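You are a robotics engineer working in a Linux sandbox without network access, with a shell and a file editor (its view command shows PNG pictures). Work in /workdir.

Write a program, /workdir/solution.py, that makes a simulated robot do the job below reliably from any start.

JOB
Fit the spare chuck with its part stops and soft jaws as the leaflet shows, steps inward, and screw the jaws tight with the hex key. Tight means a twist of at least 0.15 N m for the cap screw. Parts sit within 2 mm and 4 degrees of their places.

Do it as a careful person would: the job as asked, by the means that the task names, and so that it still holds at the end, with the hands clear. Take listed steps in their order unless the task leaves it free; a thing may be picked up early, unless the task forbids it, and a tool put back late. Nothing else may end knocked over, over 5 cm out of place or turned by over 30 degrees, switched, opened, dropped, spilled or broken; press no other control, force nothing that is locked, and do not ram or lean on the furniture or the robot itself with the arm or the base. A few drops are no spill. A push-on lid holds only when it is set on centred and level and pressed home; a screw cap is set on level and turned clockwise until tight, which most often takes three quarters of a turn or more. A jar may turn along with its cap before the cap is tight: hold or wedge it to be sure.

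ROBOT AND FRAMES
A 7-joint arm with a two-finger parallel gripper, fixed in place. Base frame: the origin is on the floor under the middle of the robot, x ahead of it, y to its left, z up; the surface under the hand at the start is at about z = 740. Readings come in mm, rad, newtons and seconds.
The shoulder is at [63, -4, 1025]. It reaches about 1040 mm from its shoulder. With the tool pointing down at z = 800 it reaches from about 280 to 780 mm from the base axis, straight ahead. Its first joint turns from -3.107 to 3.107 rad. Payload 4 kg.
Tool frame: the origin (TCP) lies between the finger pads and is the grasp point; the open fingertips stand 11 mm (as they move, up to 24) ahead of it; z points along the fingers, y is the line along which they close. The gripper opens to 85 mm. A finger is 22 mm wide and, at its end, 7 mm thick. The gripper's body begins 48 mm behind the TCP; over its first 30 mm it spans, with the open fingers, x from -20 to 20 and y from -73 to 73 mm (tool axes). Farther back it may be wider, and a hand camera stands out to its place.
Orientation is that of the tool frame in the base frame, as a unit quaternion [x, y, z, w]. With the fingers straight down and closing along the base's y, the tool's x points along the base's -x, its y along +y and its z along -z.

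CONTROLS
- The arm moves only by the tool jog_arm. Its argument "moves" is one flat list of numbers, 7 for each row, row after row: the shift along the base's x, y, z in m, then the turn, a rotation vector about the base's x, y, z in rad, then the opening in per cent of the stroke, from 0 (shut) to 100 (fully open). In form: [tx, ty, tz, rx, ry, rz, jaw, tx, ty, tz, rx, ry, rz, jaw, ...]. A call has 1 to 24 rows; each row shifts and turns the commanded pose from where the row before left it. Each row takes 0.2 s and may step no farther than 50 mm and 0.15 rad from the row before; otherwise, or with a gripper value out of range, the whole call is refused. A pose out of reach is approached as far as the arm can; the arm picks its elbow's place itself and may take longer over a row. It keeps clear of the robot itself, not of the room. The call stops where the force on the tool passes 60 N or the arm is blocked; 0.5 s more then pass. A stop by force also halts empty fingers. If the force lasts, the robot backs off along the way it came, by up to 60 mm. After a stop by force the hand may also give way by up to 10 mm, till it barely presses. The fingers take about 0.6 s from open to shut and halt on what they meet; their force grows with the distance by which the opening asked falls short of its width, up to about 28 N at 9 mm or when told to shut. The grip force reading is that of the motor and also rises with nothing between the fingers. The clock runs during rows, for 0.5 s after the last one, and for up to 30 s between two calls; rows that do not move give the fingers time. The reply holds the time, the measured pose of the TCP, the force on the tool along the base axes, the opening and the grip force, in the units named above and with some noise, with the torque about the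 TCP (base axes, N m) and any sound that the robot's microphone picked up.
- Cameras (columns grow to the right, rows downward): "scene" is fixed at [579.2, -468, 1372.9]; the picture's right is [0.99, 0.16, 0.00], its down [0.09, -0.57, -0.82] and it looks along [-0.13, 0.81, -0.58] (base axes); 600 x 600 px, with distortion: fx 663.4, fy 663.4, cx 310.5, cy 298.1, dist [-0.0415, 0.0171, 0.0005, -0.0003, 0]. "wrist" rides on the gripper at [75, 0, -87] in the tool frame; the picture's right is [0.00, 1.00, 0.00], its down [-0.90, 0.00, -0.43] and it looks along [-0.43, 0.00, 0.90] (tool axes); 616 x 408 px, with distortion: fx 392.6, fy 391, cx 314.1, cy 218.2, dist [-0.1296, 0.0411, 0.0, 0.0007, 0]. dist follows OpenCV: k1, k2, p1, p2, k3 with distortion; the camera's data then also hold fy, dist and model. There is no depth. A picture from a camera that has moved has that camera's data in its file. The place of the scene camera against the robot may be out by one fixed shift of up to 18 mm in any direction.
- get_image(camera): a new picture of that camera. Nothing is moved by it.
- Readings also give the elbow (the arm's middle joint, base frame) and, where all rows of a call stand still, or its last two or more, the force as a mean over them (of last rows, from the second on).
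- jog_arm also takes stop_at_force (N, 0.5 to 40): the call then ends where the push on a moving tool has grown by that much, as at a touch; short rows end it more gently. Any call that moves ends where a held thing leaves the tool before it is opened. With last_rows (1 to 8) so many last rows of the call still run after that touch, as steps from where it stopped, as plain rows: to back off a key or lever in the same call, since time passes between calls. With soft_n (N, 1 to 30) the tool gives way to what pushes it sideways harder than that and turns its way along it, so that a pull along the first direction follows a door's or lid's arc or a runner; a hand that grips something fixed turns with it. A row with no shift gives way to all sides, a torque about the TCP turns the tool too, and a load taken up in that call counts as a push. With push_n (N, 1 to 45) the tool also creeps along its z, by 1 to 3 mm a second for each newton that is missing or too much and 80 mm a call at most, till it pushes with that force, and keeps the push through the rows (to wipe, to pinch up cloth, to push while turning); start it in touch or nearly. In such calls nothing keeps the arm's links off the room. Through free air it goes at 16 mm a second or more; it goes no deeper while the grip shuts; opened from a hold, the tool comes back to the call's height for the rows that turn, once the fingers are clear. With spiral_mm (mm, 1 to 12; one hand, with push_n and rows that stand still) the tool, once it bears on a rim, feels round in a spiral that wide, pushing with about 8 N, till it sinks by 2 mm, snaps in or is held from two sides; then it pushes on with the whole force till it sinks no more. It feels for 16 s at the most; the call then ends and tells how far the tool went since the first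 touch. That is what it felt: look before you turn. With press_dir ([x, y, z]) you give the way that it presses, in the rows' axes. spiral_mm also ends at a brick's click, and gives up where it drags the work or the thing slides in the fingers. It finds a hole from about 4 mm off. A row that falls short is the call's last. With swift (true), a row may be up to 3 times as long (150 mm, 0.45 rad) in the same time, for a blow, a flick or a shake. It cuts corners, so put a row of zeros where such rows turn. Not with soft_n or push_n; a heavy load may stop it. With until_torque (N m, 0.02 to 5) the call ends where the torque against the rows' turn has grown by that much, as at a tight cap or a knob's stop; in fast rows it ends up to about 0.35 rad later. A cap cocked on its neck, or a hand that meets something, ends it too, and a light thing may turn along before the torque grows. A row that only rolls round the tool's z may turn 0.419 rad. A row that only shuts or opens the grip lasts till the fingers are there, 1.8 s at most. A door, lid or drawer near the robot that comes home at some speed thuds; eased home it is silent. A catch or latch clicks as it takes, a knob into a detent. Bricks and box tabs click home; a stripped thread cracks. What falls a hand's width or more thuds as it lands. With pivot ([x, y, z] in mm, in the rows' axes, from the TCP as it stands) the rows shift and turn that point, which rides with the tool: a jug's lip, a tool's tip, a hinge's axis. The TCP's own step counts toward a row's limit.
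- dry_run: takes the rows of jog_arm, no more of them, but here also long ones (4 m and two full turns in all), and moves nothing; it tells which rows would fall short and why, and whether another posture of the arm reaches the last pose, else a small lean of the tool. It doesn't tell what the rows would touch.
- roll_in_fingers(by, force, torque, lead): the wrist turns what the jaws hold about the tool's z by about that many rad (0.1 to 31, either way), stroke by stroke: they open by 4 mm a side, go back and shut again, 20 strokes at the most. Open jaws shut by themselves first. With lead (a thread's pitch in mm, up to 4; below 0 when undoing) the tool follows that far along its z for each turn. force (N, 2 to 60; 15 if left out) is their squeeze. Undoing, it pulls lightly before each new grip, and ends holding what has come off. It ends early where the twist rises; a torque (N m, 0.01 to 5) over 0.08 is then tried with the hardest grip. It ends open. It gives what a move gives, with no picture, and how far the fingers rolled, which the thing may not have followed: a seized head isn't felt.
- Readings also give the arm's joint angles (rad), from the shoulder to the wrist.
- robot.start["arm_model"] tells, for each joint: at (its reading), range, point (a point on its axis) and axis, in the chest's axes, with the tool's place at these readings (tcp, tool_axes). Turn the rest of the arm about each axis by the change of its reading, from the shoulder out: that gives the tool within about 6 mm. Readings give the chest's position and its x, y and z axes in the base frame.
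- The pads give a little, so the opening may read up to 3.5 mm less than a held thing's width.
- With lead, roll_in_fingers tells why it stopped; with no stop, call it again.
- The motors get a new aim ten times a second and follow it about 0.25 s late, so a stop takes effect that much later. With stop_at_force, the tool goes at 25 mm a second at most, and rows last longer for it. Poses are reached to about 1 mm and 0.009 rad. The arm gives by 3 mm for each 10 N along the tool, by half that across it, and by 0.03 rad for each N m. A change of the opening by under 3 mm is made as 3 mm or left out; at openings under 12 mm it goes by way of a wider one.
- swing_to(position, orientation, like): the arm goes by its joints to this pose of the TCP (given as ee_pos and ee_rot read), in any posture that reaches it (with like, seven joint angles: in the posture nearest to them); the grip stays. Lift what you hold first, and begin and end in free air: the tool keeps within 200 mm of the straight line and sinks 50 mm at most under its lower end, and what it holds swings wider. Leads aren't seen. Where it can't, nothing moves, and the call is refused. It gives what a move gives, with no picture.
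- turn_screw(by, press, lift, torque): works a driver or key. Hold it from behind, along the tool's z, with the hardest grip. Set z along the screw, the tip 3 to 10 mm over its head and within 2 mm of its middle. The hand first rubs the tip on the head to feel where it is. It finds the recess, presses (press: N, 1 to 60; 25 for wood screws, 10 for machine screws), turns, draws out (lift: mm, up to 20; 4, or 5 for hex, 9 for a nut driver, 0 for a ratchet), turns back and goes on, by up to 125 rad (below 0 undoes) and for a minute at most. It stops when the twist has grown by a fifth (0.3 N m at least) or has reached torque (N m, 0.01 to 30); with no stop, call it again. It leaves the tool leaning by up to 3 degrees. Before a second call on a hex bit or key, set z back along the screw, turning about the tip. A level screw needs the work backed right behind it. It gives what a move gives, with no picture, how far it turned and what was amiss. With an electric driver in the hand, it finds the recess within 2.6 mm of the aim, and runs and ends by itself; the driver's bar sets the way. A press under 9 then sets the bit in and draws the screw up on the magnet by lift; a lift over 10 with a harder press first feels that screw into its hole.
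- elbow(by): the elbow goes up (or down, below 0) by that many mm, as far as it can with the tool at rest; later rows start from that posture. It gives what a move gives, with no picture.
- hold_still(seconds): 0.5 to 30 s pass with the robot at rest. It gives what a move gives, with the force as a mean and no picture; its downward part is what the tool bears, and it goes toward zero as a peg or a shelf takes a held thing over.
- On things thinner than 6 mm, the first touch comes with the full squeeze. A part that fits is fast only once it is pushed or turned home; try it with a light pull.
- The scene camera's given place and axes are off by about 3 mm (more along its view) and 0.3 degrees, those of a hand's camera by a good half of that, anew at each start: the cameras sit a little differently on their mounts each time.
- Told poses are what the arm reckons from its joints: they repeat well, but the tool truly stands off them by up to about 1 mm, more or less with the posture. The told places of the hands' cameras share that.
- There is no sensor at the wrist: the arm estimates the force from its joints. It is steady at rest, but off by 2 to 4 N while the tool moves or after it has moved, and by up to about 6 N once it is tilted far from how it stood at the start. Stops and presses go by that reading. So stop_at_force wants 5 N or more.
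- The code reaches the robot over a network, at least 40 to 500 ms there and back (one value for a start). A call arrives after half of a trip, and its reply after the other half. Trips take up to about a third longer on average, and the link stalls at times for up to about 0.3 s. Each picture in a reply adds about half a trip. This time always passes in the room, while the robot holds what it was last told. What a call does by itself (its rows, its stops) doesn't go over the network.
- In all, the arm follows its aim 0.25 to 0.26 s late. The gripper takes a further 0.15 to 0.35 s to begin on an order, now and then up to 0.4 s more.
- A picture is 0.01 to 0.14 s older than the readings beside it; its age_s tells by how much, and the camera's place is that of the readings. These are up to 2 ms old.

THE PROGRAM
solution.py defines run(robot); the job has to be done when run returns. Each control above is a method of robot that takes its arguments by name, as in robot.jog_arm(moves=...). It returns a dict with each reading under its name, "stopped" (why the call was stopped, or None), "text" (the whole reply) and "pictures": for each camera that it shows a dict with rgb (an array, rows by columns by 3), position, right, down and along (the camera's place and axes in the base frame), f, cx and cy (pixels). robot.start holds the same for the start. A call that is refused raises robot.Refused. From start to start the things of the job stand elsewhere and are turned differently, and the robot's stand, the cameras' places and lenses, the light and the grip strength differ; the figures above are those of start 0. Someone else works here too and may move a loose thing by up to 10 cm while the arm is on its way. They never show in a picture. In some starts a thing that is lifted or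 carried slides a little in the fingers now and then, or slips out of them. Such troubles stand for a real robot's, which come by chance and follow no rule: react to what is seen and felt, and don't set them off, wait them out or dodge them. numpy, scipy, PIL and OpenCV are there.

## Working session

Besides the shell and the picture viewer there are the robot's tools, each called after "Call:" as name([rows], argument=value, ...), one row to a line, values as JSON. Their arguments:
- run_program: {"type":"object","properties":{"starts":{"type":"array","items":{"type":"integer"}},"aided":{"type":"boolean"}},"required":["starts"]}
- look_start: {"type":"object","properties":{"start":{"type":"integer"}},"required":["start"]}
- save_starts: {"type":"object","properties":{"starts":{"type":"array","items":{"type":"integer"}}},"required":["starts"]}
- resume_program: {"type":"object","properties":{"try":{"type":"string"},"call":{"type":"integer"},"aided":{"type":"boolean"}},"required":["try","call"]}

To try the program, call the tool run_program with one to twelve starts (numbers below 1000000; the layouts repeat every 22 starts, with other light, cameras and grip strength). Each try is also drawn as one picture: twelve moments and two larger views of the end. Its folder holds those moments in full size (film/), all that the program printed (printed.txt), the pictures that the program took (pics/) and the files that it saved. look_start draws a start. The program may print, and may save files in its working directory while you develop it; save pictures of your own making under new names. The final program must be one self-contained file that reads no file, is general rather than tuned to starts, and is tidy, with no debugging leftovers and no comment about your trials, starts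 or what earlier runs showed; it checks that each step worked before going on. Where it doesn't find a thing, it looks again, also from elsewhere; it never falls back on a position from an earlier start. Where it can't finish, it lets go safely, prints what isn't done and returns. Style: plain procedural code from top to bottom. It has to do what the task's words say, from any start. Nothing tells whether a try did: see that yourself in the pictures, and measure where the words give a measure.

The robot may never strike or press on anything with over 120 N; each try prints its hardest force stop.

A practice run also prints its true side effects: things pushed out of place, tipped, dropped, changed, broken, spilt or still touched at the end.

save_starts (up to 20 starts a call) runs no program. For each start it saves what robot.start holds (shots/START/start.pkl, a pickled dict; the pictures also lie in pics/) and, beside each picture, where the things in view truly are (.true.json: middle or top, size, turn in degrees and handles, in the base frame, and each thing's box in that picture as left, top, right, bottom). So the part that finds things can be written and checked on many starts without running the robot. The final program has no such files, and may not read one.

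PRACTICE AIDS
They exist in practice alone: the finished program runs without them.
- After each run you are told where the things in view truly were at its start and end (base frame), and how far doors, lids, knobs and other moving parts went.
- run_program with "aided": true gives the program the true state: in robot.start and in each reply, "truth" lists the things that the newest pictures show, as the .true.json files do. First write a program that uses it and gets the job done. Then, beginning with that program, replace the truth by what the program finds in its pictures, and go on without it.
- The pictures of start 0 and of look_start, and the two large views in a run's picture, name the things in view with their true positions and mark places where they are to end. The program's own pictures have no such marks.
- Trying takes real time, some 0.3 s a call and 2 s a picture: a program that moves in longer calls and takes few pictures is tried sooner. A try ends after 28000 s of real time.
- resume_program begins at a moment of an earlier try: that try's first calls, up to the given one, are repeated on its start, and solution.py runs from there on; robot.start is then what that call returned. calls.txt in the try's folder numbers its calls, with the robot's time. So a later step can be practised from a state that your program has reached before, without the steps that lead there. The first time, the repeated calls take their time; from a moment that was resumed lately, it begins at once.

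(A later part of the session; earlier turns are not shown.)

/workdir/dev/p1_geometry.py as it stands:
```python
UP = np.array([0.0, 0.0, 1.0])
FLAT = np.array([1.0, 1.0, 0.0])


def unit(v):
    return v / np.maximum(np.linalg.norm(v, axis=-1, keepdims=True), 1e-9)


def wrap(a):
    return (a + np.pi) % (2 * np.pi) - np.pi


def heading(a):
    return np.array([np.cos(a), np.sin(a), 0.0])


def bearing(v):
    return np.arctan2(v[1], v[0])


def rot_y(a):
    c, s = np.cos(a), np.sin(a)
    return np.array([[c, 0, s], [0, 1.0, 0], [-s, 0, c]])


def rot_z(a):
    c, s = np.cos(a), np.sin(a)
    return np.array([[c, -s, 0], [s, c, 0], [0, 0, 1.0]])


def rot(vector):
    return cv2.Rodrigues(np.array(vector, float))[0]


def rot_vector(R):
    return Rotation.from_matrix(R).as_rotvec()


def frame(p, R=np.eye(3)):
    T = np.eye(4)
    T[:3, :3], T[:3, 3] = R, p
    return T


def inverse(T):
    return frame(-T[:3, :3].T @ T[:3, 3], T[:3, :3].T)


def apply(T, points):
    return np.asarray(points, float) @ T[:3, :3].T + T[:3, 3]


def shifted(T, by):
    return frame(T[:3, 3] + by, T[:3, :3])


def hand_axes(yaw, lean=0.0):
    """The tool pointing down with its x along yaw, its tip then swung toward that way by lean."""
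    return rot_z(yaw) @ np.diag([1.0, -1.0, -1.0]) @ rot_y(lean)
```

```bash
cd /workdir; cat dev/base.py; cat dev/vis.py; cat tmp/lib.py; cat tmp/t1.py; cat tmp/show.py
```

```text
import numpy as np, cv2, time, pickle, os
from scipy.spatial.transform import Rotation as Rot
S={}
def pose():
    r=S['last']; return np.array(r['ee_pos'],float), Rot.from_quat(r['ee_rot']).as_matrix()
def call(name,**k):
    r=getattr(S['robot'],name)(**k)
    if 'ee_pos' in r: S['last']=r
    return r
def down(yaw):
    "tool z down, tool x along yaw"
    x=np.array([np.cos(yaw),np.sin(yaw),0]); z=np.array([0,0,-1.]); return np.c_[x,np.cross(z,x),z]
def rows_to(p0,R0,p,R,jaw,step=45,ang=0.14):
    d=np.array(p)-p0; rv=Rot.from_matrix(R@R0.T).as_rotvec()
    n=int(max(1,np.ceil(np.linalg.norm(d)/step),np.ceil(np.linalg.norm(rv)/ang)))
    return [list(d/n/1000)+list(rv/n)+[jaw] for _ in range(n)]
def move(p,R=None,jaw=None,step=45,ang=0.14,**k):
    p0,R0=pose()
    if R is None: R=R0
    if jaw is not None: S['jaw']=jaw
    rows=rows_to(p0,R0,p,R,S['jaw'],step,ang)
    for i in range(0,len(rows),24):
        r=call('jog_arm',moves=[float(v) for row in rows[i:i+24] for v in row],**k)
        if r['stopped']: print('STOPPED',r['stopped']); break
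    p1,R1=pose()
    print('move',np.round(p,1),'err',np.round(p1-p,2),np.round(Rot.from_matrix(R1@R.T).as_rotvec(),4),'F',r['force'],'w',r['gripper_width'],'q',r['joint angles'],'t',r['t'])
    return r
def swing(p,R,like=None):
    k=dict(position=[float(v) for v in p],orientation=[float(v) for v in Rot.from_matrix(R).as_quat()])
    if like is not None: k['like']=[float(v) for v in like]
    r=call('swing_to',**k)
    p1,R1=pose()
    print('swing',np.round(p,1),'err',np.round(p1-p,2),np.round(Rot.from_matrix(R1@R.T).as_rotvec(),4),'F',r['force'],'q',r['joint angles'],'t',r['t'],r['stopped'])
    return r
def snap(name,cam='wrist'):
    r=call('get_image',camera=cam)
    pickle.dump(r,open(name+'.pkl','wb'))
    return r
CAMP=np.array([75,0,-87.]); CAMA=np.array([-0.4311,0,0.9023])
def view(target,dist,yaw,tilt):
    "pose with the camera looking at target; tilt is the view's angle from straight down, toward -tool x"
    R=down(yaw)@Rot.from_rotvec([0,-(tilt-np.radians(25.54)),0]).as_matrix()
    c=np.array(target)-R@CAMA*dist
    return c-R@CAMP,R
STD=('t','ee_pos','ee_rot','force','torque','gripper_width','grip_force','joint angles','elbow','chest position','chest axes',"joints allow a turn about the tool's z of",'mean force')
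def rep(tag,r):
    print(tag,r['ee_pos'],r['ee_rot'],'F',r['force'],'T',r['torque'],'w',r['gripper_width'],r['grip_force'],'t',r['t'],'|',r['stopped'],'|',{k:v for k,v in r.items() if k not in STD+('text','truth','pictures','stopped')})
def grip(w):
    S['jaw']=w/85*100
    r=call('jog_arm',moves=[0,0,0,0,0,0,S['jaw']]); rep('grip',r); return r
def tr(name,near,rad=30):
    for cam in ('scene','wrist'):
        r=call('get_image',camera=cam)
        for t in r['truth']:
            if t['name']==name and np.hypot(*(np.array(t['centre'])-near)[:2])<rad: print('   TRUE',t); return t
def lean(yaw,t): return down(np.radians(yaw))@Rot.from_rotvec([0,np.radians(t),0]).as_matrix()
import numpy as np, cv2, pickle
from scipy.spatial.transform import Rotation as Rot
from scipy.optimize import least_squares
class Cam:
    def __init__(s,p):
        s.rgb=p['rgb']; s.c=np.array(p['position'],float)
        M=np.c_[p['right'],p['down'],p['along']]; u,_,vt=np.linalg.svd(M); s.R=u@vt
        s.K=np.array([[p['f'],0,p['cx']],[0,p['fy'],p['cy']],[0,0,1.]]); s.d=np.array(p['dist'],float)
    def proj(s,P):
        P=np.asarray(P,float); q=(P-s.c)@s.R; x=q[...,0]/q[...,2]; y=q[...,1]/q[...,2]
        r2=x*x+y*y; k1,k2,p1,p2,k3=s.d; f=1+r2*(k1+r2*(k2+r2*k3))
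        xd=x*f+2*p1*x*y+p2*(r2+2*x*x); yd=y*f+p1*(r2+2*y*y)+2*p2*x*y
        return np.stack([xd*s.K[0,0]+s.K[0,2],yd*s.K[1,1]+s.K[1,2]],-1)
    def ray(s,uv):
        n=cv2.undistortPointsIter(np.array(uv,float).reshape(-1,1,2),s.K,s.d,None,None,(3,30,1e-9)).reshape(-1,2)
        d=np.c_[n,np.ones(len(n))]@s.R.T; return d/np.linalg.norm(d,axis=1)[:,None]
    def onz(s,uv,z):
        d=s.ray(uv); return s.c+d*((z-s.c[2])/d[:,2])[:,None]
def load(f):
    r=pickle.load(open(f,'rb')); return Cam(list(r['pictures'].values())[0]),r
def tri(cams,uvs):
    A=np.zeros((3,3)); b=np.zeros(3)
    for c,uv in zip(cams,uvs):
        d=c.ray([uv])[0]; M=np.eye(3)-np.outer(d,d); A+=M; b+=M@c.c
    P=np.linalg.solve(A,b); return P,[np.round(c.proj(P)-uv,1) for c,uv in zip(cams,uvs)]
def ortho(c,o,ex,ey,nx,ny,res):
    "picture of the plane through o; columns along ex, rows along ey"
    i=(np.arange(nx)-nx/2)*res; j=(np.arange(ny)-ny/2)*res
    P=np.array(o)+i[None,:,None]*np.array(ex)+j[:,None,None]*np.array(ey)
    uv=c.proj(P).astype(np.float32)
    return cv2.remap(c.rgb,uv[...,0],uv[...,1],cv2.INTER_CUBIC)
import numpy as np, cv2, pickle, glob, time, sys
from scipy.spatial.transform import Rotation
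np.set_printoptions(suppress=True,linewidth=200,precision=2)
exec(open('/workdir/dev/p1_geometry.py').read())
import sys; sys.path.insert(0,'dev')
from vis import *
import json,time
def plan(c,z,x0,y0,n,res):
    X,Y=np.meshgrid(x0+np.arange(n)*res,y0+np.arange(n)*res)
    P=np.dstack([X,Y,np.full_like(X,z)]); q=(P-c.c)@c.R
    ok=(q[...,2]>1)&(np.hypot(q[...,0],q[...,1])<1.3*q[...,2])
    uv=c.proj(P).astype(np.float32); uv[~ok]=-10
    g=np.log(c.rgb.astype(np.float32).mean(2)+8)
    h,w=g.shape
    ok&=(uv[...,0]>0)&(uv[...,1]>0)&(uv[...,0]<w-1)&(uv[...,1]<h-1)
    return cv2.remap(g,uv[...,0],uv[...,1],cv2.INTER_LINEAR,borderMode=cv2.BORDER_REPLICATE),ok
def find(c):
    res=2.5
    g,ok=plan(c,802.,-500.,-1000.,800,res)
    g[~ok]=g[ok].mean()
    X,Y=np.meshgrid(np.arange(-31,32)*res,np.arange(-31,32)*res); r=np.hypot(X,Y)
    mask=((r<74)&(r>20)).astype(np.float32)
    n=mask.sum(); m=cv2.filter2D(g,-1,mask/n); v=cv2.filter2D(g*g,-1,mask/n)-m*m
    best=(-1,)
    for a in np.radians(np.arange(0,120,8)):
        T=np.ones_like(X)
        for k in range(3):
            b=a+k*2*np.pi/3; u=X*np.cos(b)+Y*np.sin(b); w=-X*np.sin(b)+Y*np.cos(b)
            T[(u>26)&(abs(w)<14.5)]=0
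            T[((u>27)&(u<44)&(abs(w)<4))|((u>66)&(abs(w)<14))]=0.6
            T[np.hypot(u+35.3,w)<5]=0
        T=(T-(T*mask).sum()/n)*mask; T/=np.sqrt((T*T).sum()*n)
        s=cv2.filter2D(g,-1,T.astype(np.float32))/np.sqrt(np.maximum(v,0)+0.01); s[~ok]=0
        j,i=np.unravel_index(s.argmax(),s.shape)
        if s[j,i]>best[0]: best=(s[j,i],-500+i*res,-1000+j*res,np.degrees(a),s)
    s=best[4].copy(); cv2.circle(s,(int((best[1]+500)/res),int((best[2]+1000)/res)),40,0,-1)
    return np.round(best[:4],2),round(float(s.max()),2)
for s in range(28):
    d=pickle.load(open(f'shots/{s}/start.pkl','rb')); t=time.time()
    w=Cam(d['pictures']['wrist']); R=Rot.from_quat(d['ee_rot']).as_matrix()
    a,b=find(Cam(d['pictures']['scene'])),find(w)
    print(s,a,b,round(np.hypot(a[0][1]-60,a[0][2])),np.round(R.T@(w.c-d['ee_pos']),1),np.round((R.T@w.R)[:,2],4))
import sys,cv2,numpy as np,pickle
def load(f):
    if f.endswith('.pkl'):
        r=pickle.load(open(f,'rb')); return list(r['pictures'].values())[0]['rgb'][:,:,::-1].copy()
    return cv2.imread(f)
out=sys.argv[1]; cols=int(sys.argv[2]); sc=float(sys.argv[3])
ims=[]
for f in sys.argv[4:]:
    crop=None
    if ':' in f: f,c=f.split(':'); crop=[int(v) for v in c.split(',')]
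    im=load(f)
    if crop: im=im[crop[1]:crop[3],crop[0]:crop[2]]
    ims.append(cv2.resize(im,None,fx=sc,fy=sc,interpolation=cv2.INTER_CUBIC if sc>=1 else cv2.INTER_AREA))
h=max(i.shape[0] for i in ims); w=max(i.shape[1] for i in ims)
ims=[cv2.copyMakeBorder(i,0,h-i.shape[0],0,w-i.shape[1],0) for i in ims]
while len(ims)%cols: ims.append(np.zeros_like(ims[0]))
cv2.imwrite(out,np.vstack([np.hstack(ims[i:i+cols]) for i in range(0,len(ims),cols)]))
```

```bash
cd /workdir; cat tmp/ba.py; cat solution.py; cat tmp/col.py
```

```text
exec(open('/workdir/tmp/lib.py').read())
MOUNT=frame([75,0,-87.],np.array([[0,-0.9023,-0.4311],[1,0,0],[0,-0.4311,0.9023]]))
def mk(r):
    p=r['pictures']['wrist']; u,_,vt=np.linalg.svd(np.c_[p['right'],p['down'],p['along']])
    rgb=p['rgb'].astype(np.float32)
    return dict(told=frame(p['position'],u@vt),f=np.array([p['f'],p['fy']]),c=np.array([p['cx'],p['cy']]),dist=np.array(p['dist'],float),rgb=rgb,lum=rgb.mean(2),w=r['arm']['gripper_width'],truth=r['truth'])
def project(pic,T,P):
    q=(P-T[:3,3])@T[:3,:3]; x=q[...,0]/q[...,2]; y=q[...,1]/q[...,2]
    r2=x*x+y*y; k1,k2,p1,p2,k3=pic['dist']; f=1+r2*(k1+r2*(k2+r2*k3))
    return np.stack([x*f+2*p1*x*y+p2*(r2+2*x*x),y*f+p1*(r2+2*y*y)+2*p2*x*y],-1)*pic['f']+pic['c']
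def seg(a,b,out,n,tag):
    s=(np.arange(n)+0.5)[:,None]/n
    return np.c_[np.array(a)*(1-s)+np.array(b)*s,np.tile(unit(np.array(b,float)-a),(n,1)),np.tile(out,(n,1)),np.full(n,tag)]
def rect(x0,x1,y,z,m,tag,step=3):
    nx,ny={2:(16,8),3:(7,3),4:(3,12)}[tag]
    return np.vstack([seg([x0+m,y,z],[x1-m,y,z],[0,1,0],nx,tag),seg([x0+m,-y,z],[x1-m,-y,z],[0,-1,0],nx,tag),seg([x0,-y+m,z],[x0,y-m,z],[-1,0,0],ny,tag),seg([x1,-y+m,z],[x1,y-m,z],[1,0,0],ny,tag)])
def circ(x,r,z,a,tag):
    e=np.c_[np.cos(a),np.sin(a),0*a]
    return np.c_[e*r+[x,0,z],-e[:,1],e[:,0],0*a,e,np.full(len(a),tag)]
names='rim rimz holeR holer holez j0 j1 jw jz t0 t1 tw tz c0 c1 cw'.split()
D0=np.array([80,-1.5,35.3,5.3,-1,26,79,14.5,6,27,44,4,9,66.5,74.5,14])
def chuck(D):
    rim,rimz,hR,hr,hz,j0,j1,jw,jz,t0,t1,tw,tz,c0,c1,cw=D
    E=np.vstack([circ(0,rim,rimz,np.radians(np.linspace(20,100,24)),0),circ(-hR,hr,hz,np.arange(12)*np.pi/6,1),rect(j0,j1,jw,jz,1.5,2),rect(t0,t1,tw,tz,1.5,3,2),rect(c0,c1,cw,tz,1.5,4,2)])
    keep=np.ones(len(E),bool); E0=E
    out=[]
    for k in range(3):
        R=rot_z(k*2*np.pi/3); out.append(np.c_[E[:,:3]@R.T,E[:,3:6]@R.T,E[:,6:9]@R.T,E[:,9]])
    return np.vstack(out)
F0=np.array([11,11,0.,7.])
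def fingers(F,w):
    a,tip,gap,th=F; E=[]
    for s in (1,-1):
        y=s*(w/2+gap)
        E+=[seg([-8,y,tip],[8,y,tip],[0,0,1],10,5),seg([-a,y,tip-3],[-a,y,tip-25],[-1,0,0],12,6),seg([a,y+s*1.5,tip],[a,y+s*(th-1.5),tip],[0,0,1],5,7),seg([a,y+s*th,tip-2],[a,y+s*th,tip-9],[0,s,0],5,8)]
    return np.vstack(E)
def search(pic,cam,T,E,rng,sign,img):
    P=apply(T,E[:,:3]); uv=project(pic,cam,P); t=unit(project(pic,cam,P+0.2*E[:,3:6]@T[:3,:3].T)-uv); n=np.c_[-t[:,1],t[:,0]]
    o=project(pic,cam,P+0.2*E[:,6:9]@T[:3,:3].T)-uv; n*=np.sign((o*n).sum(1))[:,None]
    s=np.arange(-rng-1,rng+1.01,0.5)
    prof=0
    for k in (-1,0,1):
        q=(uv[:,None]+s[None,:,None]*n[:,None]+k*t[:,None]).astype(np.float32)
        prof=prof+cv2.remap(img,q[...,0],q[...,1],cv2.INTER_CUBIC,borderMode=cv2.BORDER_REPLICATE)/3
    g=prof[:,:-2]-prof[:,2:]
    g=np.where(sign[:,None]==0,abs(g),g*sign[:,None])
    k=g[:,1:-1].argmax(1)+1; i=np.arange(len(k)); a,b,c=g[i,k-1],g[i,k],g[i,k+1]
    d=s[k+1]+0.25*(a-c)/np.minimum(a-2*b+c,-1e-6)
    ok=(b>5)&(b>=a)&(b>=c)&(uv>3).all(1)&(uv<[612,404]).all(1)
    return uv+n*d[:,None],n,ok
def fmask(uv): return (uv[:,1]>262)&((uv[:,0]<195)|(uv[:,0]>437))
def corr(m): return frame(m[:3],rot(m[3:]/300))
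exec(open('/workdir/tmp/t1.py').read().split('for s in range(28)')[0])
data={}
for s in sorted(int(d.split('/')[1]) for d in glob.glob('data/*')):
    rs=[pickle.load(open(f,'rb')) for f in sorted(glob.glob(f'data/{s}/c?.pkl'))]
    (sc,x,y,a),_=find(Cam(rs[0]['pictures']['wrist']))
    data[s]=dict(pics=[mk(r) for r in rs],fp=[mk(pickle.load(open(f,'rb'))) for f in sorted(glob.glob(f'data/{s}/s?.pkl'))],x=np.array([x,y,800,np.radians(a)*60,0,0,0,0,0,0.]))
def Tc(x): return frame(x[:3],rot_z(x[3]/60))
def collect(d,D,F,rng,frng):
    x=d['x']; obs=[]; E=chuck(D)
    for p in d['pics']:
        cam=p['told']@corr(x[4:]); T=Tc(x); e=apply(inverse(T),cam[:3,3])
        away=((e-E[:,:3])*E[:,6:9]).sum(1)<0
        sign=np.array([0,-1,-1,1,1])[E[:,9].astype(int)]
        uv,n,ok=search(p,cam,T,E,rng,sign,p['lum'])
        ok&=(away|(E[:,9]==1))&~fmask(uv)
        loc=np.hypot(E[:,0],E[:,1]); ok&=~((E[:,9]==2)&(loc>66))
        obs.append((p,np.where(ok)[0],uv[ok],n[ok]))
    fobs=[]
    if frng:
      for p in d['fp']:
        E=fingers(F,85.2); uv,n,ok=search(p,MOUNT@corr(x[4:]),np.eye(4),E,frng,-np.ones(len(E)),p['lum'])
        fobs.append((p,np.where(ok)[0],uv[ok],n[ok]))
    return obs,fobs
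def resid(x,D,F,o):
    P=apply(Tc(x),chuck(D)[:,:3]); r=[((project(p,p['told']@corr(x[4:]),P[i])-uv)*n).sum(1) for p,i,uv,n in o[0]]
    P=fingers(F,85.2)[:,:3]; r+=[((project(p,MOUNT@corr(x[4:]),P[i])-uv)*n).sum(1) for p,i,uv,n in o[1]]
    return np.concatenate(r)
from scipy.optimize import least_squares
D=D0.copy(); F=F0.copy()
def per(d,rng,frng):
    o=collect(d,D,F,rng,frng); r=least_squares(lambda x:np.r_[resid(x,D,F,o),x[4:]*0.3],d['x'],loss='soft_l1',f_scale=0.3*max(1,rng/3),max_nfev=8); d['x']=r.x; return o
for s,d in data.items():
    for rng in (12,8,5,3): per(d,rng,0)
for it in range(4):
    O={s:per(d,2,0) for s,d in data.items()}
    D=least_squares(lambda D:np.concatenate([resid(d['x'],D,F,O[s]) for s,d in data.items()]+[D-D0]),D,loss='soft_l1',f_scale=0.3,max_nfev=4).x
print(dict(zip(names,np.round(D,2).tolist())))
for s,d in data.items(): r=resid(d['x'],D,F,O[s]); print(s,d['x'][:3],np.degrees(d['x'][3]/60).round(2),d['x'][4:],'med',np.median(abs(r)).round(2),len(r))
for rng in (10,6,4):
    O={s:([],collect(d,D,F,2,rng)[1]) for s,d in data.items()}
    F=least_squares(lambda F:np.concatenate([resid(d['x'],D,F,O[s]) for s,d in data.items()]),F,loss='soft_l1',f_scale=1).x
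print('F',F)
for s,d in data.items():
    x=d['x']; o=O[s]
    r=least_squares(lambda m:resid(np.r_[x[:4],x[4:7]+m,x[7:]],D,F,o),np.zeros(3),loss='soft_l1',f_scale=0.3)
    print(s,'finger shift',r.x,np.median(abs(r.fun)).round(2),end=' | views ')
    for ob in collect(d,D,F,2,0)[0]:
        r=least_squares(lambda m:resid(np.r_[x[:3]+m,x[3:]],D,F,([ob],[])),np.zeros(3),loss='soft_l1',f_scale=0.3); print(r.x.round(1),end='')
    print()
pickle.dump({s:d['x'] for s,d in data.items()},open('tmp/ba.pkl','wb'))
import numpy as np, cv2, time, pickle, os
from scipy.spatial.transform import Rotation as Rot
S={}
def pose():
    r=S['last']; return np.array(r['ee_pos'],float), Rot.from_quat(r['ee_rot']).as_matrix()
def call(name,**k):
    r=getattr(S['robot'],name)(**k)
    if 'ee_pos' in r: S['last']=r
    return r
def down(yaw):
    "tool z down, tool x along yaw"
    x=np.array([np.cos(yaw),np.sin(yaw),0]); z=np.array([0,0,-1.]); return np.c_[x,np.cross(z,x),z]
def rows_to(p0,R0,p,R,jaw,step=45,ang=0.14):
    d=np.array(p)-p0; rv=Rot.from_matrix(R@R0.T).as_rotvec()
    n=int(max(1,np.ceil(np.linalg.norm(d)/step),np.ceil(np.linalg.norm(rv)/ang)))
    return [list(d/n/1000)+list(rv/n)+[jaw] for _ in range(n)]
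def move(p,R=None,jaw=None,step=45,ang=0.14,**k):
    p0,R0=pose()
    if R is None: R=R0
    if jaw is not None: S['jaw']=jaw
    rows=rows_to(p0,R0,p,R,S['jaw'],step,ang)
    for i in range(0,len(rows),24):
        r=call('jog_arm',moves=[float(v) for row in rows[i:i+24] for v in row],**k)
        if r['stopped']: print('STOPPED',r['stopped']); break
    p1,R1=pose()
    print('move',np.round(p,1),'err',np.round(p1-p,2),np.round(Rot.from_matrix(R1@R.T).as_rotvec(),4),'F',r['force'],'w',r['gripper_width'],'q',r['joint angles'],'t',r['t'])
    return r
def swing(p,R,like=None):
    k=dict(position=[float(v) for v in p],orientation=[float(v) for v in Rot.from_matrix(R).as_quat()])
    if like is not None: k['like']=[float(v) for v in like]
    r=call('swing_to',**k)
    p1,R1=pose()
    print('swing',np.round(p,1),'err',np.round(p1-p,2),np.round(Rot.from_matrix(R1@R.T).as_rotvec(),4),'F',r['force'],'q',r['joint angles'],'t',r['t'],r['stopped'])
    return r
def snap(name,cam='wrist'):
    r=call('get_image',camera=cam)
    pickle.dump(r,open(name+'.pkl','wb'))
    return r
CAMP=np.array([75,0,-87.]); CAMA=np.array([-0.4311,0,0.9023])
def view(target,dist,yaw,tilt):
    "pose with the camera looking at target; tilt is the view's angle from straight down, toward -tool x"
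    R=down(yaw)@Rot.from_rotvec([0,-(tilt-np.radians(25.54)),0]).as_matrix()
    c=np.array(target)-R@CAMA*dist
    return c-R@CAMP,R
STD=('t','ee_pos','ee_rot','force','torque','gripper_width','grip_force','joint angles','elbow','chest position','chest axes',"joints allow a turn about the tool's z of",'mean force')
def rep(tag,r):
    print(tag,r['ee_pos'],r['ee_rot'],'F',r['force'],'T',r['torque'],'w',r['gripper_width'],r['grip_force'],'t',r['t'],'|',r['stopped'],'|',{k:v for k,v in r.items() if k not in STD+('text','truth','pictures','stopped')})
def grip(w):
    S['jaw']=w/85*100
    r=call('jog_arm',moves=[0,0,0,0,0,0,S['jaw']]); rep('grip',r); return r
def tr(name,near,rad=30):
    for cam in ('scene','wrist'):
        r=call('get_image',camera=cam)
        for t in r['truth']:
            if t['name']==name and np.hypot(*(np.array(t['centre'])-near)[:2])<rad: print('   TRUE',t); return t
def lean(yaw,t): return down(np.radians(yaw))@Rot.from_rotvec([0,np.radians(t),0]).as_matrix()
import numpy as np, cv2, pickle
from scipy.spatial.transform import Rotation as Rot
from scipy.optimize import least_squares
class Cam:
    def __init__(s,p):
        s.rgb=p['rgb']; s.c=np.array(p['position'],float)
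        M=np.c_[p['right'],p['down'],p['along']]; u,_,vt=np.linalg.svd(M); s.R=u@vt
        s.K=np.array([[p['f'],0,p['cx']],[0,p['fy'],p['cy']],[0,0,1.]]); s.d=np.array(p['dist'],float)
    def proj(s,P):
        P=np.asarray(P,float); q=(P-s.c)@s.R; x=q[...,0]/q[...,2]; y=q[...,1]/q[...,2]
        r2=x*x+y*y; k1,k2,p1,p2,k3=s.d; f=1+r2*(k1+r2*(k2+r2*k3))
        xd=x*f+2*p1*x*y+p2*(r2+2*x*x); yd=y*f+p1*(r2+2*y*y)+2*p2*x*y
        return np.stack([xd*s.K[0,0]+s.K[0,2],yd*s.K[1,1]+s.K[1,2]],-1)
    def ray(s,uv):
        n=cv2.undistortPointsIter(np.array(uv,float).reshape(-1,1,2),s.K,s.d,None,None,(3,30,1e-9)).reshape(-1,2)
        d=np.c_[n,np.ones(len(n))]@s.R.T; return d/np.linalg.norm(d,axis=1)[:,None]
    def onz(s,uv,z):
        d=s.ray(uv); return s.c+d*((z-s.c[2])/d[:,2])[:,None]
def load(f):
    r=pickle.load(open(f,'rb')); return Cam(list(r['pictures'].values())[0]),r
def tri(cams,uvs):
    A=np.zeros((3,3)); b=np.zeros(3)
    for c,uv in zip(cams,uvs):
        d=c.ray([uv])[0]; M=np.eye(3)-np.outer(d,d); A+=M; b+=M@c.c
    P=np.linalg.solve(A,b); return P,[np.round(c.proj(P)-uv,1) for c,uv in zip(cams,uvs)]
def ortho(c,o,ex,ey,nx,ny,res):
    "picture of the plane through o; columns along ex, rows along ey"
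    i=(np.arange(nx)-nx/2)*res; j=(np.arange(ny)-ny/2)*res
    P=np.array(o)+i[None,:,None]*np.array(ex)+j[:,None,None]*np.array(ey)
    uv=c.proj(P).astype(np.float32)
    return cv2.remap(c.rgb,uv[...,0],uv[...,1],cv2.INTER_CUBIC)
def rz(a): c,s=np.cos(a),np.sin(a); return np.array([[c,-s,0],[s,c,0],[0,0,1.]])
def ry(a): c,s=np.cos(a),np.sin(a); return np.array([[c,0,s],[0,1.,0],[-s,0,c]])
SH=np.array([60.,0,1025]); L1,L2,L3=420.9,314.4,309.5
def wrap(a): return (a+np.pi)%(2*np.pi)-np.pi
def postures(p,R,reach=728):
    w=p-R[:,2]*L3-SH; d=np.linalg.norm(w)
    if not 262<d<reach: return []
    q4=np.arccos((d*d-L1*L1-L2*L2)/(2*L1*L2)); n=w/d
    up=np.array([0,0,1.])-n*n[2]; up/=np.linalg.norm(up); side=np.cross(up,n)
    ca=(L1*L1+d*d-L2*L2)/(2*L1*d); out=[]
    for sw in (0,0.3,-0.3,0.6,-0.6):
        u=n*ca+np.sqrt(1-ca*ca)*(up*np.cos(sw)+side*np.sin(sw))
        q1=np.arctan2(u[1],u[0]); q2=np.arccos(u[2])
        if abs(wrap(q1-np.arctan2(n[1],n[0])))>np.pi/2: q1=wrap(q1+np.pi); q2=-q2
        A=rz(q1)@ry(q2); f=A.T@(w-u*L1); q3=-np.arctan2(f[1],f[0])
        M=(A@rz(-q3)@ry(q4)).T@R@rz(np.pi)
        q6=np.arccos(np.clip(M[2,2],-1,1)); q5=-np.arctan2(M[1,2],M[0,2]); q7=-np.arctan2(M[2,1],-M[2,0])
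        if abs(q5)>np.pi/2: q5,q6,q7=wrap(q5+np.pi),-q6,wrap(q7+np.pi)
        if abs(q6)<1.95 and abs(q7)<2.85: out.append((abs(sw)+3*max(0,0.35-abs(q6))+2*max(0,abs(q7)-2.5),np.array([q1,q2,q3,q4,q5,q6,q7])))
    return sorted(out,key=lambda t:t[0])
def go(p,R):
    c=postures(np.array(p,float),R)
    if not c: print('no posture',p); return False
    print('like',np.round(c[0][1],3))
    try: swing(p,R,c[0][1])
    except S['robot'].Refused as e: print('REFUSED',e); return False
    return True
def plan(c,z,x0,y0,n,res):
    X,Y=np.meshgrid(x0+np.arange(n)*res,y0+np.arange(n)*res)
    P=np.dstack([X,Y,np.full_like(X,z)]); q=(P-c.c)@c.R
    ok=(q[...,2]>1)&(np.hypot(q[...,0],q[...,1])<1.3*q[...,2])
    uv=c.proj(P).astype(np.float32); uv[~ok]=-10
    g=np.log(c.rgb.astype(np.float32).mean(2)+8)
    h,w=g.shape
    ok&=(uv[...,0]>0)&(uv[...,1]>0)&(uv[...,0]<w-1)&(uv[...,1]<h-1)
    return cv2.remap(g,uv[...,0],uv[...,1],cv2.INTER_LINEAR,borderMode=cv2.BORDER_REPLICATE),ok
def find(c):
    res=2.5
    g,ok=plan(c,802.,-500.,-1000.,800,res)
    g[~ok]=g[ok].mean()
    X,Y=np.meshgrid(np.arange(-31,32)*res,np.arange(-31,32)*res); r=np.hypot(X,Y)
    mask=((r<74)&(r>20)).astype(np.float32)
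    n=mask.sum(); m=cv2.filter2D(g,-1,mask/n); v=cv2.filter2D(g*g,-1,mask/n)-m*m
    best=(-1,)
    for a in np.radians(np.arange(0,120,8)):
        T=np.ones_like(X)
        for k in range(3):
            b=a+k*2*np.pi/3; u=X*np.cos(b)+Y*np.sin(b); w=-X*np.sin(b)+Y*np.cos(b)
            T[(u>26)&(abs(w)<14.5)]=0
            T[((u>27)&(u<44)&(abs(w)<4))|((u>66)&(abs(w)<14))]=0.6
            T[np.hypot(u+35.3,w)<5]=0
        T=(T-(T*mask).sum()/n)*mask; T/=np.sqrt((T*T).sum()*n)
        s=cv2.filter2D(g,-1,T.astype(np.float32))/np.sqrt(np.maximum(v,0)+0.01); s[~ok]=0
        j,i=np.unravel_index(s.argmax(),s.shape)
        if s[j,i]>best[0]: best=(s[j,i],-500+i*res,-1000+j*res,np.degrees(a),s)
    s=best[4].copy(); cv2.circle(s,(int((best[1]+500)/res),int((best[2]+1000)/res)),40,0,-1)
    return np.round(best[:4],2),round(float(s.max()),2)

def look(name,target,dist,yaw,tilt):
    target=np.array(target,float); inward=-(target-SH)*[1,1,0]; inward/=np.linalg.norm(inward)
    for k in range(12):
        p,R=view(target+inward*15*k,dist,yaw,np.radians(tilt))
        if postures(p,R): break
    if go(p,R):
        r=call('get_image',camera='wrist'); r['arm']={k:v for k,v in S['last'].items() if k not in ('pictures','truth')}
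        pickle.dump(r,open(name+'.pkl','wb'))
        for t in r['truth']: S['things'][(t['name'],round(t['centre'][0]/20),round(t['centre'][1]/20))]=t
import builtins
def print(*a): builtins.print(*a,file=open("log.txt","a"))
def run(robot):
    S['robot']=robot; S['last']=robot.start; S['jaw']=100; S['things']={}
    pickle.dump(robot.start,open('start.pkl','wb'))
    (sc,x,y,a),_=find(Cam(robot.start['pictures']['scene']))
    C=np.array([x,y,800.]); az=np.arctan2(y,x-60)
    back=min([np.radians(b) for b in range(-90,91,45)],key=lambda b:abs(wrap(3*(b-np.radians(a))))+0.1*abs(b-az))
    print('chuck',C,np.degrees(back))
    look('c0',C,260,az,0)
    for i,(dy,tilt,d) in enumerate([(-2.0,25.5,220),(0,25.5,220),(2.0,25.5,220),(1.0,0,200)]):
        look(f'c{i+1}',C,d,az+dy,tilt)
    eb=np.array([np.cos(back),np.sin(back),0]); el=np.array([-eb[1],eb[0],0])
    for i,l in enumerate((-300,-130,40,210,380)):
        look(f's{i}',C+[0,0,-60]+el*l-eb*30,350,back,0)
    things=[t for t in S['things'].values() if t['name'] in ('part stop','soft jaw','cap screw','hex key')]
    for i,t in enumerate(things):
        c=np.array(t['centre']); b=np.arctan2(c[1],c[0]-60)
        look(f'p{i}',c,230,b+(i%3-1)*0.5,(0,20)[i%2])
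exec(open('/workdir/tmp/lib.py').read())
rows=[]
for f in ['data/2/s1.pkl','data/17/s2.pkl','data/10/s3.pkl','data/8/p3.pkl','data/15/p3.pkl']:
    r=pickle.load(open(f,'rb')); rgb=cv2.GaussianBlur(r['pictures']['wrist']['rgb'].astype(np.float32),(0,0),0.7)
    L=np.log(rgb+6); warm=L[...,0]-L[...,2]; rg=L[...,0]-L[...,1]; lum=np.log(rgb.mean(2)+6)
    wood=(warm>0.3)&(warm<1.0)&(rg>0.08)&(rg<0.45)&(lum>4)
    w0=np.median(warm[wood]); wood&=abs(warm-w0)<0.15
    sm=lambda a:cv2.GaussianBlur(a,(0,0),40)
    W=wood.astype(np.float32); ref=(sm(lum*W)+0.01*np.median(lum[wood]))/(sm(W)+0.01)
    print(f,w0,np.exp(np.median(lum[wood])))
    a=cv2.applyColorMap(np.clip((lum-ref+2)/2.5*255,0,255).astype(np.uint8),cv2.COLORMAP_JET)
    b=cv2.applyColorMap(np.clip((warm-w0+1)/1.25*255,0,255).astype(np.uint8),cv2.COLORMAP_JET)
    rows.append(np.hstack([r['pictures']['wrist']['rgb'][:,:,::-1],a,b]))
bar=cv2.applyColorMap(np.tile(np.linspace(0,255,616).astype(np.uint8),(16,3)),cv2.COLORMAP_JET)
for k in range(15): bar[:,int(k*616/5)]=255
cv2.imwrite('tmp/a.png',cv2.resize(np.vstack(rows+[bar]),None,fx=0.8,fy=0.8,interpolation=cv2.INTER_AREA))
```

```bash
cd /workdir; python tmp/show.py tmp/a.png 3 1 data/2/s0.pkl data/2/s1.pkl data/2/s2.pkl data/2/s3.pkl data/2/s4.pkl data/2/c0.pkl data/10/s0.pkl data/10/s1.pkl data/10/s2.pkl data/10/s3.pkl data/10/s4.pkl data/10/c2.pkl
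```

```text
(no output)
```

View /workdir/tmp/a.png

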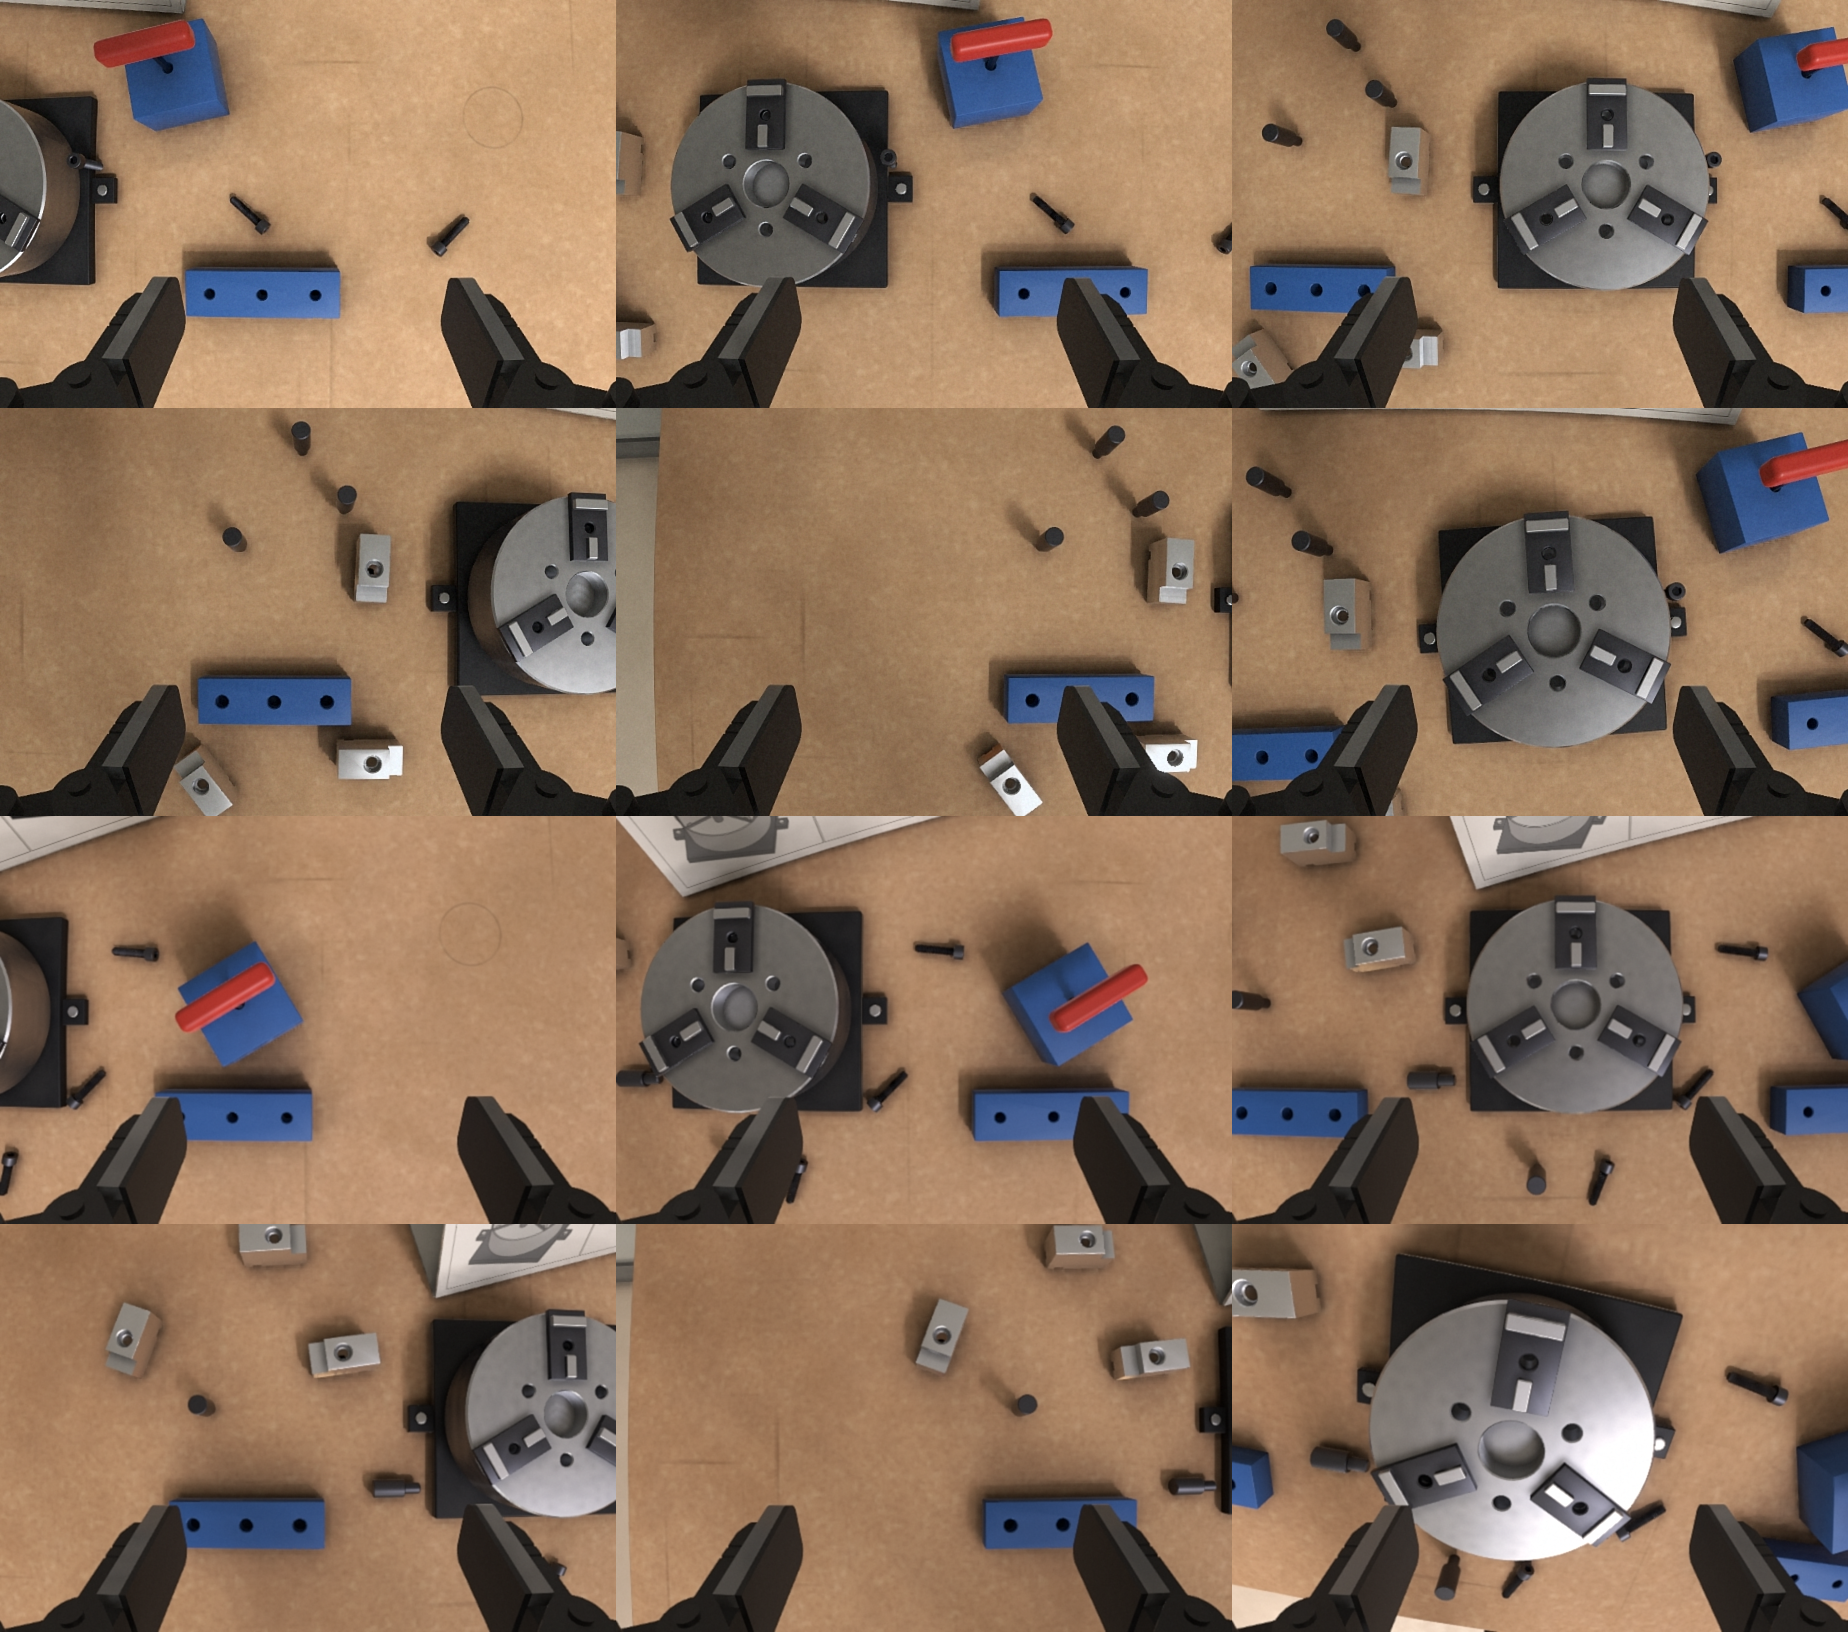

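View /workdir/start0/pics/000_scene.png

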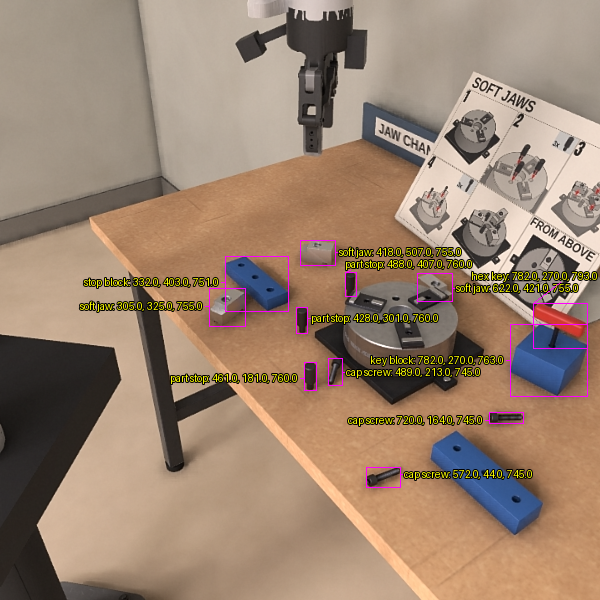

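```bash
cd /workdir; ls runs/006_start0 runs/005_start0 | head -80; for f in runs/006_start0/*.py runs/005_start0/*.py; do echo == $f; sed -n '/^def run/,$p' $f; done; cat runs/006_start0/calls.txt | cut -c1-150 | head -80
```

```text
runs/005_start0:
calls.txt
f0.pkl
f14.pkl
f20.pkl
f30.pkl
f40.pkl
f60.pkl
f85.pkl
film
film.png
h0.pkl
h1.pkl
h2.pkl
h3.pkl
j0.pkl
j1.pkl
j2.pkl
j3.pkl
j4.pkl
j5.pkl
j6.pkl
pics
printed.txt
s0.pkl
s1.pkl
s2.pkl
s3.pkl
s4.pkl
s5.pkl
solution.py
w0.pkl
w1.pkl
w2.pkl
w2s.pkl
w3.pkl
w4.pkl
w5.pkl
w5s.pkl
w6.pkl
w7.pkl

runs/006_start0:
calls.txt
film
film.png
j2.pkl
j4.pkl
j5.pkl
j6.pkl
k0.pkl
k1.pkl
k2.pkl
k3.pkl
k4.pkl
k5.pkl
k6.pkl
k7.pkl
k8.pkl
k9.pkl
k9s.pkl
pics
printed.txt
solution.py
t0.pkl
t1.pkl
t2.pkl
w2.pkl
w4.pkl
w5.pkl
w6.pkl
w7.pkl
== runs/006_start0/solution.py
def run(robot):
    S['robot']=robot; S['last']=robot.start; S['jaw']=100
    swing([420,450,950],down(0),like=[0.9,0.6,0,1.4,0,1.1,-0.9])
    C=np.array([573.5,290.7,800]); a0=np.radians(45.0)
    for k,near in enumerate(([418,507,755],)):
      while True:
        t=tr('soft jaw',near,80); near=t['centre']; x,y,_=near
        grip(55)
        move([x,y,900],down(np.radians(t['yaw']))); move([x,y,775]); grip(0); snap('j2')
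        r=move([x,y,900])
        if r['gripper_width']>20: break
      a=a0+k*2*np.pi/3
      h=C+52.5*np.array([np.cos(a),np.sin(a),0])
      move(h+[0,0,100],down(a)); move(h+[0,0,52]); snap('j4')
      r=move(h+[0,0,35],step=3,stop_at_force=8); rep('ins',r); snap('j5'); tr('soft jaw',h)
      grip(45); move(h+[0,0,110]); tr('soft jaw',h); snap('j6')
    b=np.radians(34.2); u=np.array([np.cos(b),np.sin(b),0]); head=np.array([571.3,41.7,746.5])-17.5*u
    R=down(b)@Rot.from_rotvec([0,np.radians(45),0]).as_matrix()
    corner=np.array([-11,0,24.]); p=np.array([head[0],head[1],741.5])-R@corner
    grip(35)
    move(p+[0,0,150],R); move(p+[0,0,50]);  move(p,step=10); grip(0); snap('w2')
    p1,R1=pose(); tipT=R1.T@(head+39*u+[0,0,-3]-p1); axT=R1.T@(np.array([u[0],u[1],-0.075])); axT/=np.linalg.norm(axT); print('tipT',tipT,axT)
    move(p+[0,0,170])
    beta=np.arctan2(axT[0],axT[2])
    R=down(np.radians(27+110))@Rot.from_rotvec([0,-beta,0]).as_matrix()
    top=h+[0,0,35]
    move(top+[0,0,60]-R@tipT,R); snap('w4'); move(top+[0,0,5]-R@tipT); snap('w5'); tr('cap screw',h)
    r=move(top+[0,0,-34]-R@tipT,step=3,stop_at_force=6); rep('ins',r); snap('w6'); tr('cap screw',h)
    grip(30); p1,R1=pose(); move(p1-R1[:,2]*60); tr('cap screw',h); snap('w7')
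    # key block
    grip(85); move([620,200,950],lean(57,30))
    K=np.array([782,270,780.]); e=np.array([np.cos(np.radians(57)),np.sin(np.radians(57)),0])
    R=lean(57,30); p=K-20*e
    move(p-R[:,2]*110); snap('k0'); move(p-R[:,2]*60); snap('k1'); r=move(p,step=10,stop_at_force=10); rep('blk',r); grip(0); snap('k2')
    d=np.array([-35,-75,0])
    move(p+[0,0,5]); rep('hold',call('hold_still',seconds=1)); move(p+d+[0,0,5],step=15); r=move(p+d+[0,0,-3],step=2,stop_at_force=8); grip(85); move(p+d-R[:,2]*110)
    t=tr('hex key',K+d,60); x,y,_=t['centre']
    grip(45); move([x-40,y,920],down(np.radians(t['yaw']))); move([x,y,880]); snap('k3'); move([x,y,840]); snap('k4'); grip(0); snap('k5')
    move([x,y,895],step=10); snap('k6'); move([x-60,y,960]); snap('k7'); tr('hex key',[x-60,y,0])
    move([h[0],h[1],970],down(np.radians(30))); snap('k8')
    move([h[0],h[1],848+6+94]); snap('k9'); snap('k9s','scene')
    for i in range(3):
        r=call('turn_screw',by=125,press=10,lift=5,torque=0.6); rep('turn',r); print(r['text']); tr('cap screw',h); tr('hex key',h); snap(f't{i}')
        p1,R1=pose(); tip=p1+R1[:,2]*94; yaw=np.arctan2(R1[1,0],R1[0,0]); move(tip+[0,0,94],down(yaw))
== runs/005_start0/solution.py
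def run(robot):
    S['robot']=robot; S['last']=robot.start; S['jaw']=100
    swing([520,-105,1040],down(np.radians(9.5)))
    snap('h0','scene'); move([520,-105,1040],down(np.radians(99.5))); snap('h1','scene')
    grip(30); snap('h2','scene'); move([520,-105,1040],down(np.radians(9.5)));move([520,-105,1040],down(np.radians(-80.5))); snap('h3','scene'); grip(85)
    C=np.array([573.5,290.7,800]); a0=np.radians(45.0)
    move([428,301,900],down(np.radians(30)))
    for w in (85,60,40,30,20,14,0):
        grip(w); snap(f'f{w}')
    grip(45)
    # stop
    move([428,301,830]); snap('s0'); move([428,301,784]); snap('s1'); grip(0); snap('s2')
    move([428,301,900]); snap('s3')
    h=C+35.3*np.array([np.cos(a0+np.pi),np.sin(a0+np.pi),0])
    move(h+[0,0,100]); move(h+[0,0,50]); snap('s4')
    r=move(h+[0,0,25],step=3,stop_at_force=8); rep('ins',r); snap('s5'); tr('part stop',h)
    grip(35); move(h+[0,0,100]); tr('part stop',h)
    # jaw
    grip(55)
    move([305,325,900],down(np.radians(65))); move([305,325,830]); snap('j0'); move([305,325,775]); snap('j1'); grip(0); snap('j2')
    move([305,325,900]); snap('j3')
    h=C+52.5*np.array([np.cos(a0),np.sin(a0),0])
    move(h+[0,0,100],down(a0)); move(h+[0,0,52]); snap('j4')
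    r=move(h+[0,0,35],step=3,stop_at_force=8); rep('ins',r); snap('j5'); tr('soft jaw',h)
    grip(45); move(h+[0,0,110]); tr('soft jaw',h); snap('j6')
    # screw
    b=np.radians(34.2); u=np.array([np.cos(b),np.sin(b),0]); head=np.array([571.3,41.7,746.5])-17.5*u
    R=down(b)@Rot.from_rotvec([0,np.radians(45),0]).as_matrix()
    print('z',R[:,2],'x',R[:,0])
    corner=np.array([-11,0,24.]); p=np.array([head[0],head[1],741.5])-R@corner
    grip(35)
    move(p+[0,0,150],R); move(p+[0,0,50]); snap('w0'); move(p,step=10); snap('w1'); grip(0); snap('w2'); snap('w2s','scene')
    p1,R1=pose(); tipT=R1.T@(head+39*u+[0,0,-3]-p1); axT=R1.T@(np.array([u[0],u[1],-0.075])); axT/=np.linalg.norm(axT); print('tipT',tipT,axT)
    move(p+[0,0,170]); snap('w3')
    beta=np.arctan2(axT[0],axT[2])
    R=down(np.radians(27+180))@Rot.from_rotvec([0,-beta,0]).as_matrix(); print(R@axT)
    R=down(np.radians(27))@Rot.from_rotvec([0,-beta,0]).as_matrix(); print(R@axT,R[:,2])
    R=down(np.radians(27+110))@Rot.from_rotvec([0,-beta,0]).as_matrix(); print(R@axT,R[:,2])
    top=h+[0,0,36]
    move(top+[0,0,60]-R@tipT,R); snap('w4'); move(top+[0,0,5]-R@tipT); snap('w5'); snap('w5s','scene'); tr('cap screw',h)
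    r=move(top+[0,0,-30]-R@tipT,step=3,stop_at_force=6); rep('ins',r); snap('w6'); tr('cap screw',h)
    grip(30); p1,R1=pose(); move(p1-R1[:,2]*60); tr('cap screw',h); snap('w7')
1 10.2 s swing_to
2 10.4 s get_image
3 11.9 s jog_arm
4 13.0 s jog_arm
5 14.5 s jog_arm
6 16.6 s jog_arm
7 16.8 s get_image
8 18.3 s jog_arm
9 19.9 s jog_arm
10 21.2 s jog_arm
11 21.5 s get_image
12 23.6 s jog_arm
13 23.8 s get_image
14 24.2 s get_image
15 24.6 s get_image
16 26.3 s jog_arm
17 27.4 s jog_arm
18 27.7 s get_image
19 28.0 s get_image
20 28.4 s get_image
21 29.9 s jog_arm
22 32.9 s jog_arm
23 34.3 s jog_arm
24 36.0 s jog_arm
25 37.4 s jog_arm
26 37.6 s get_image
27 39.3 s jog_arm
28 43.4 s jog_arm
29 43.6 s get_image
30 45.0 s jog_arm
31 45.3 s get_image
32 45.7 s get_image
33 49.1 s jog_arm
34 49.3 s get_image
35 49.7 s get_image
36 51.2 s jog_arm
37 52.3 s jog_arm
38 52.5 s get_image
39 52.9 s get_image
40 54.8 s jog_arm
41 58.2 s jog_arm
42 59.9 s jog_arm
43 60.1 s get_image
44 61.5 s jog_arm
45 61.8 s get_image
46 65.1 s jog_arm
47 67.0 s jog_arm
48 67.2 s get_image
49 68.3 s jog_arm
50 70.0 s hold_still
51 72.0 s jog_arm
52 73.6 s jog_arm
53 75.0 s jog_arm
54 76.3 s jog_arm
55 76.6 s get_image
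56 78.3 s jog_arm
57 81.4 s jog_arm
58 82.9 s jog_arm
59 83.1 s get_image
60 84.7 s jog_arm
61 84.9 s get_image
62 87.8 s jog_arm
63 88.1 s get_image
64 90.9 s jog_arm
65 91.2 s get_image
66 93.7 s jog_arm
67 94.0 s get_image
68 94.3 s get_image
69 97.9 s jog_arm
70 98.1 s get_image
71 99.3 s jog_arm
72 99.6 s get_image
73 100.0 s get_image
74 165.8 s turn_screw
75 166.1 s get_image
76 166.4 s get_image
77 166.8 s get_image
78 167.9 s jog_arm
79 224.4 s turn_screw
80 224.6 s get_image
```

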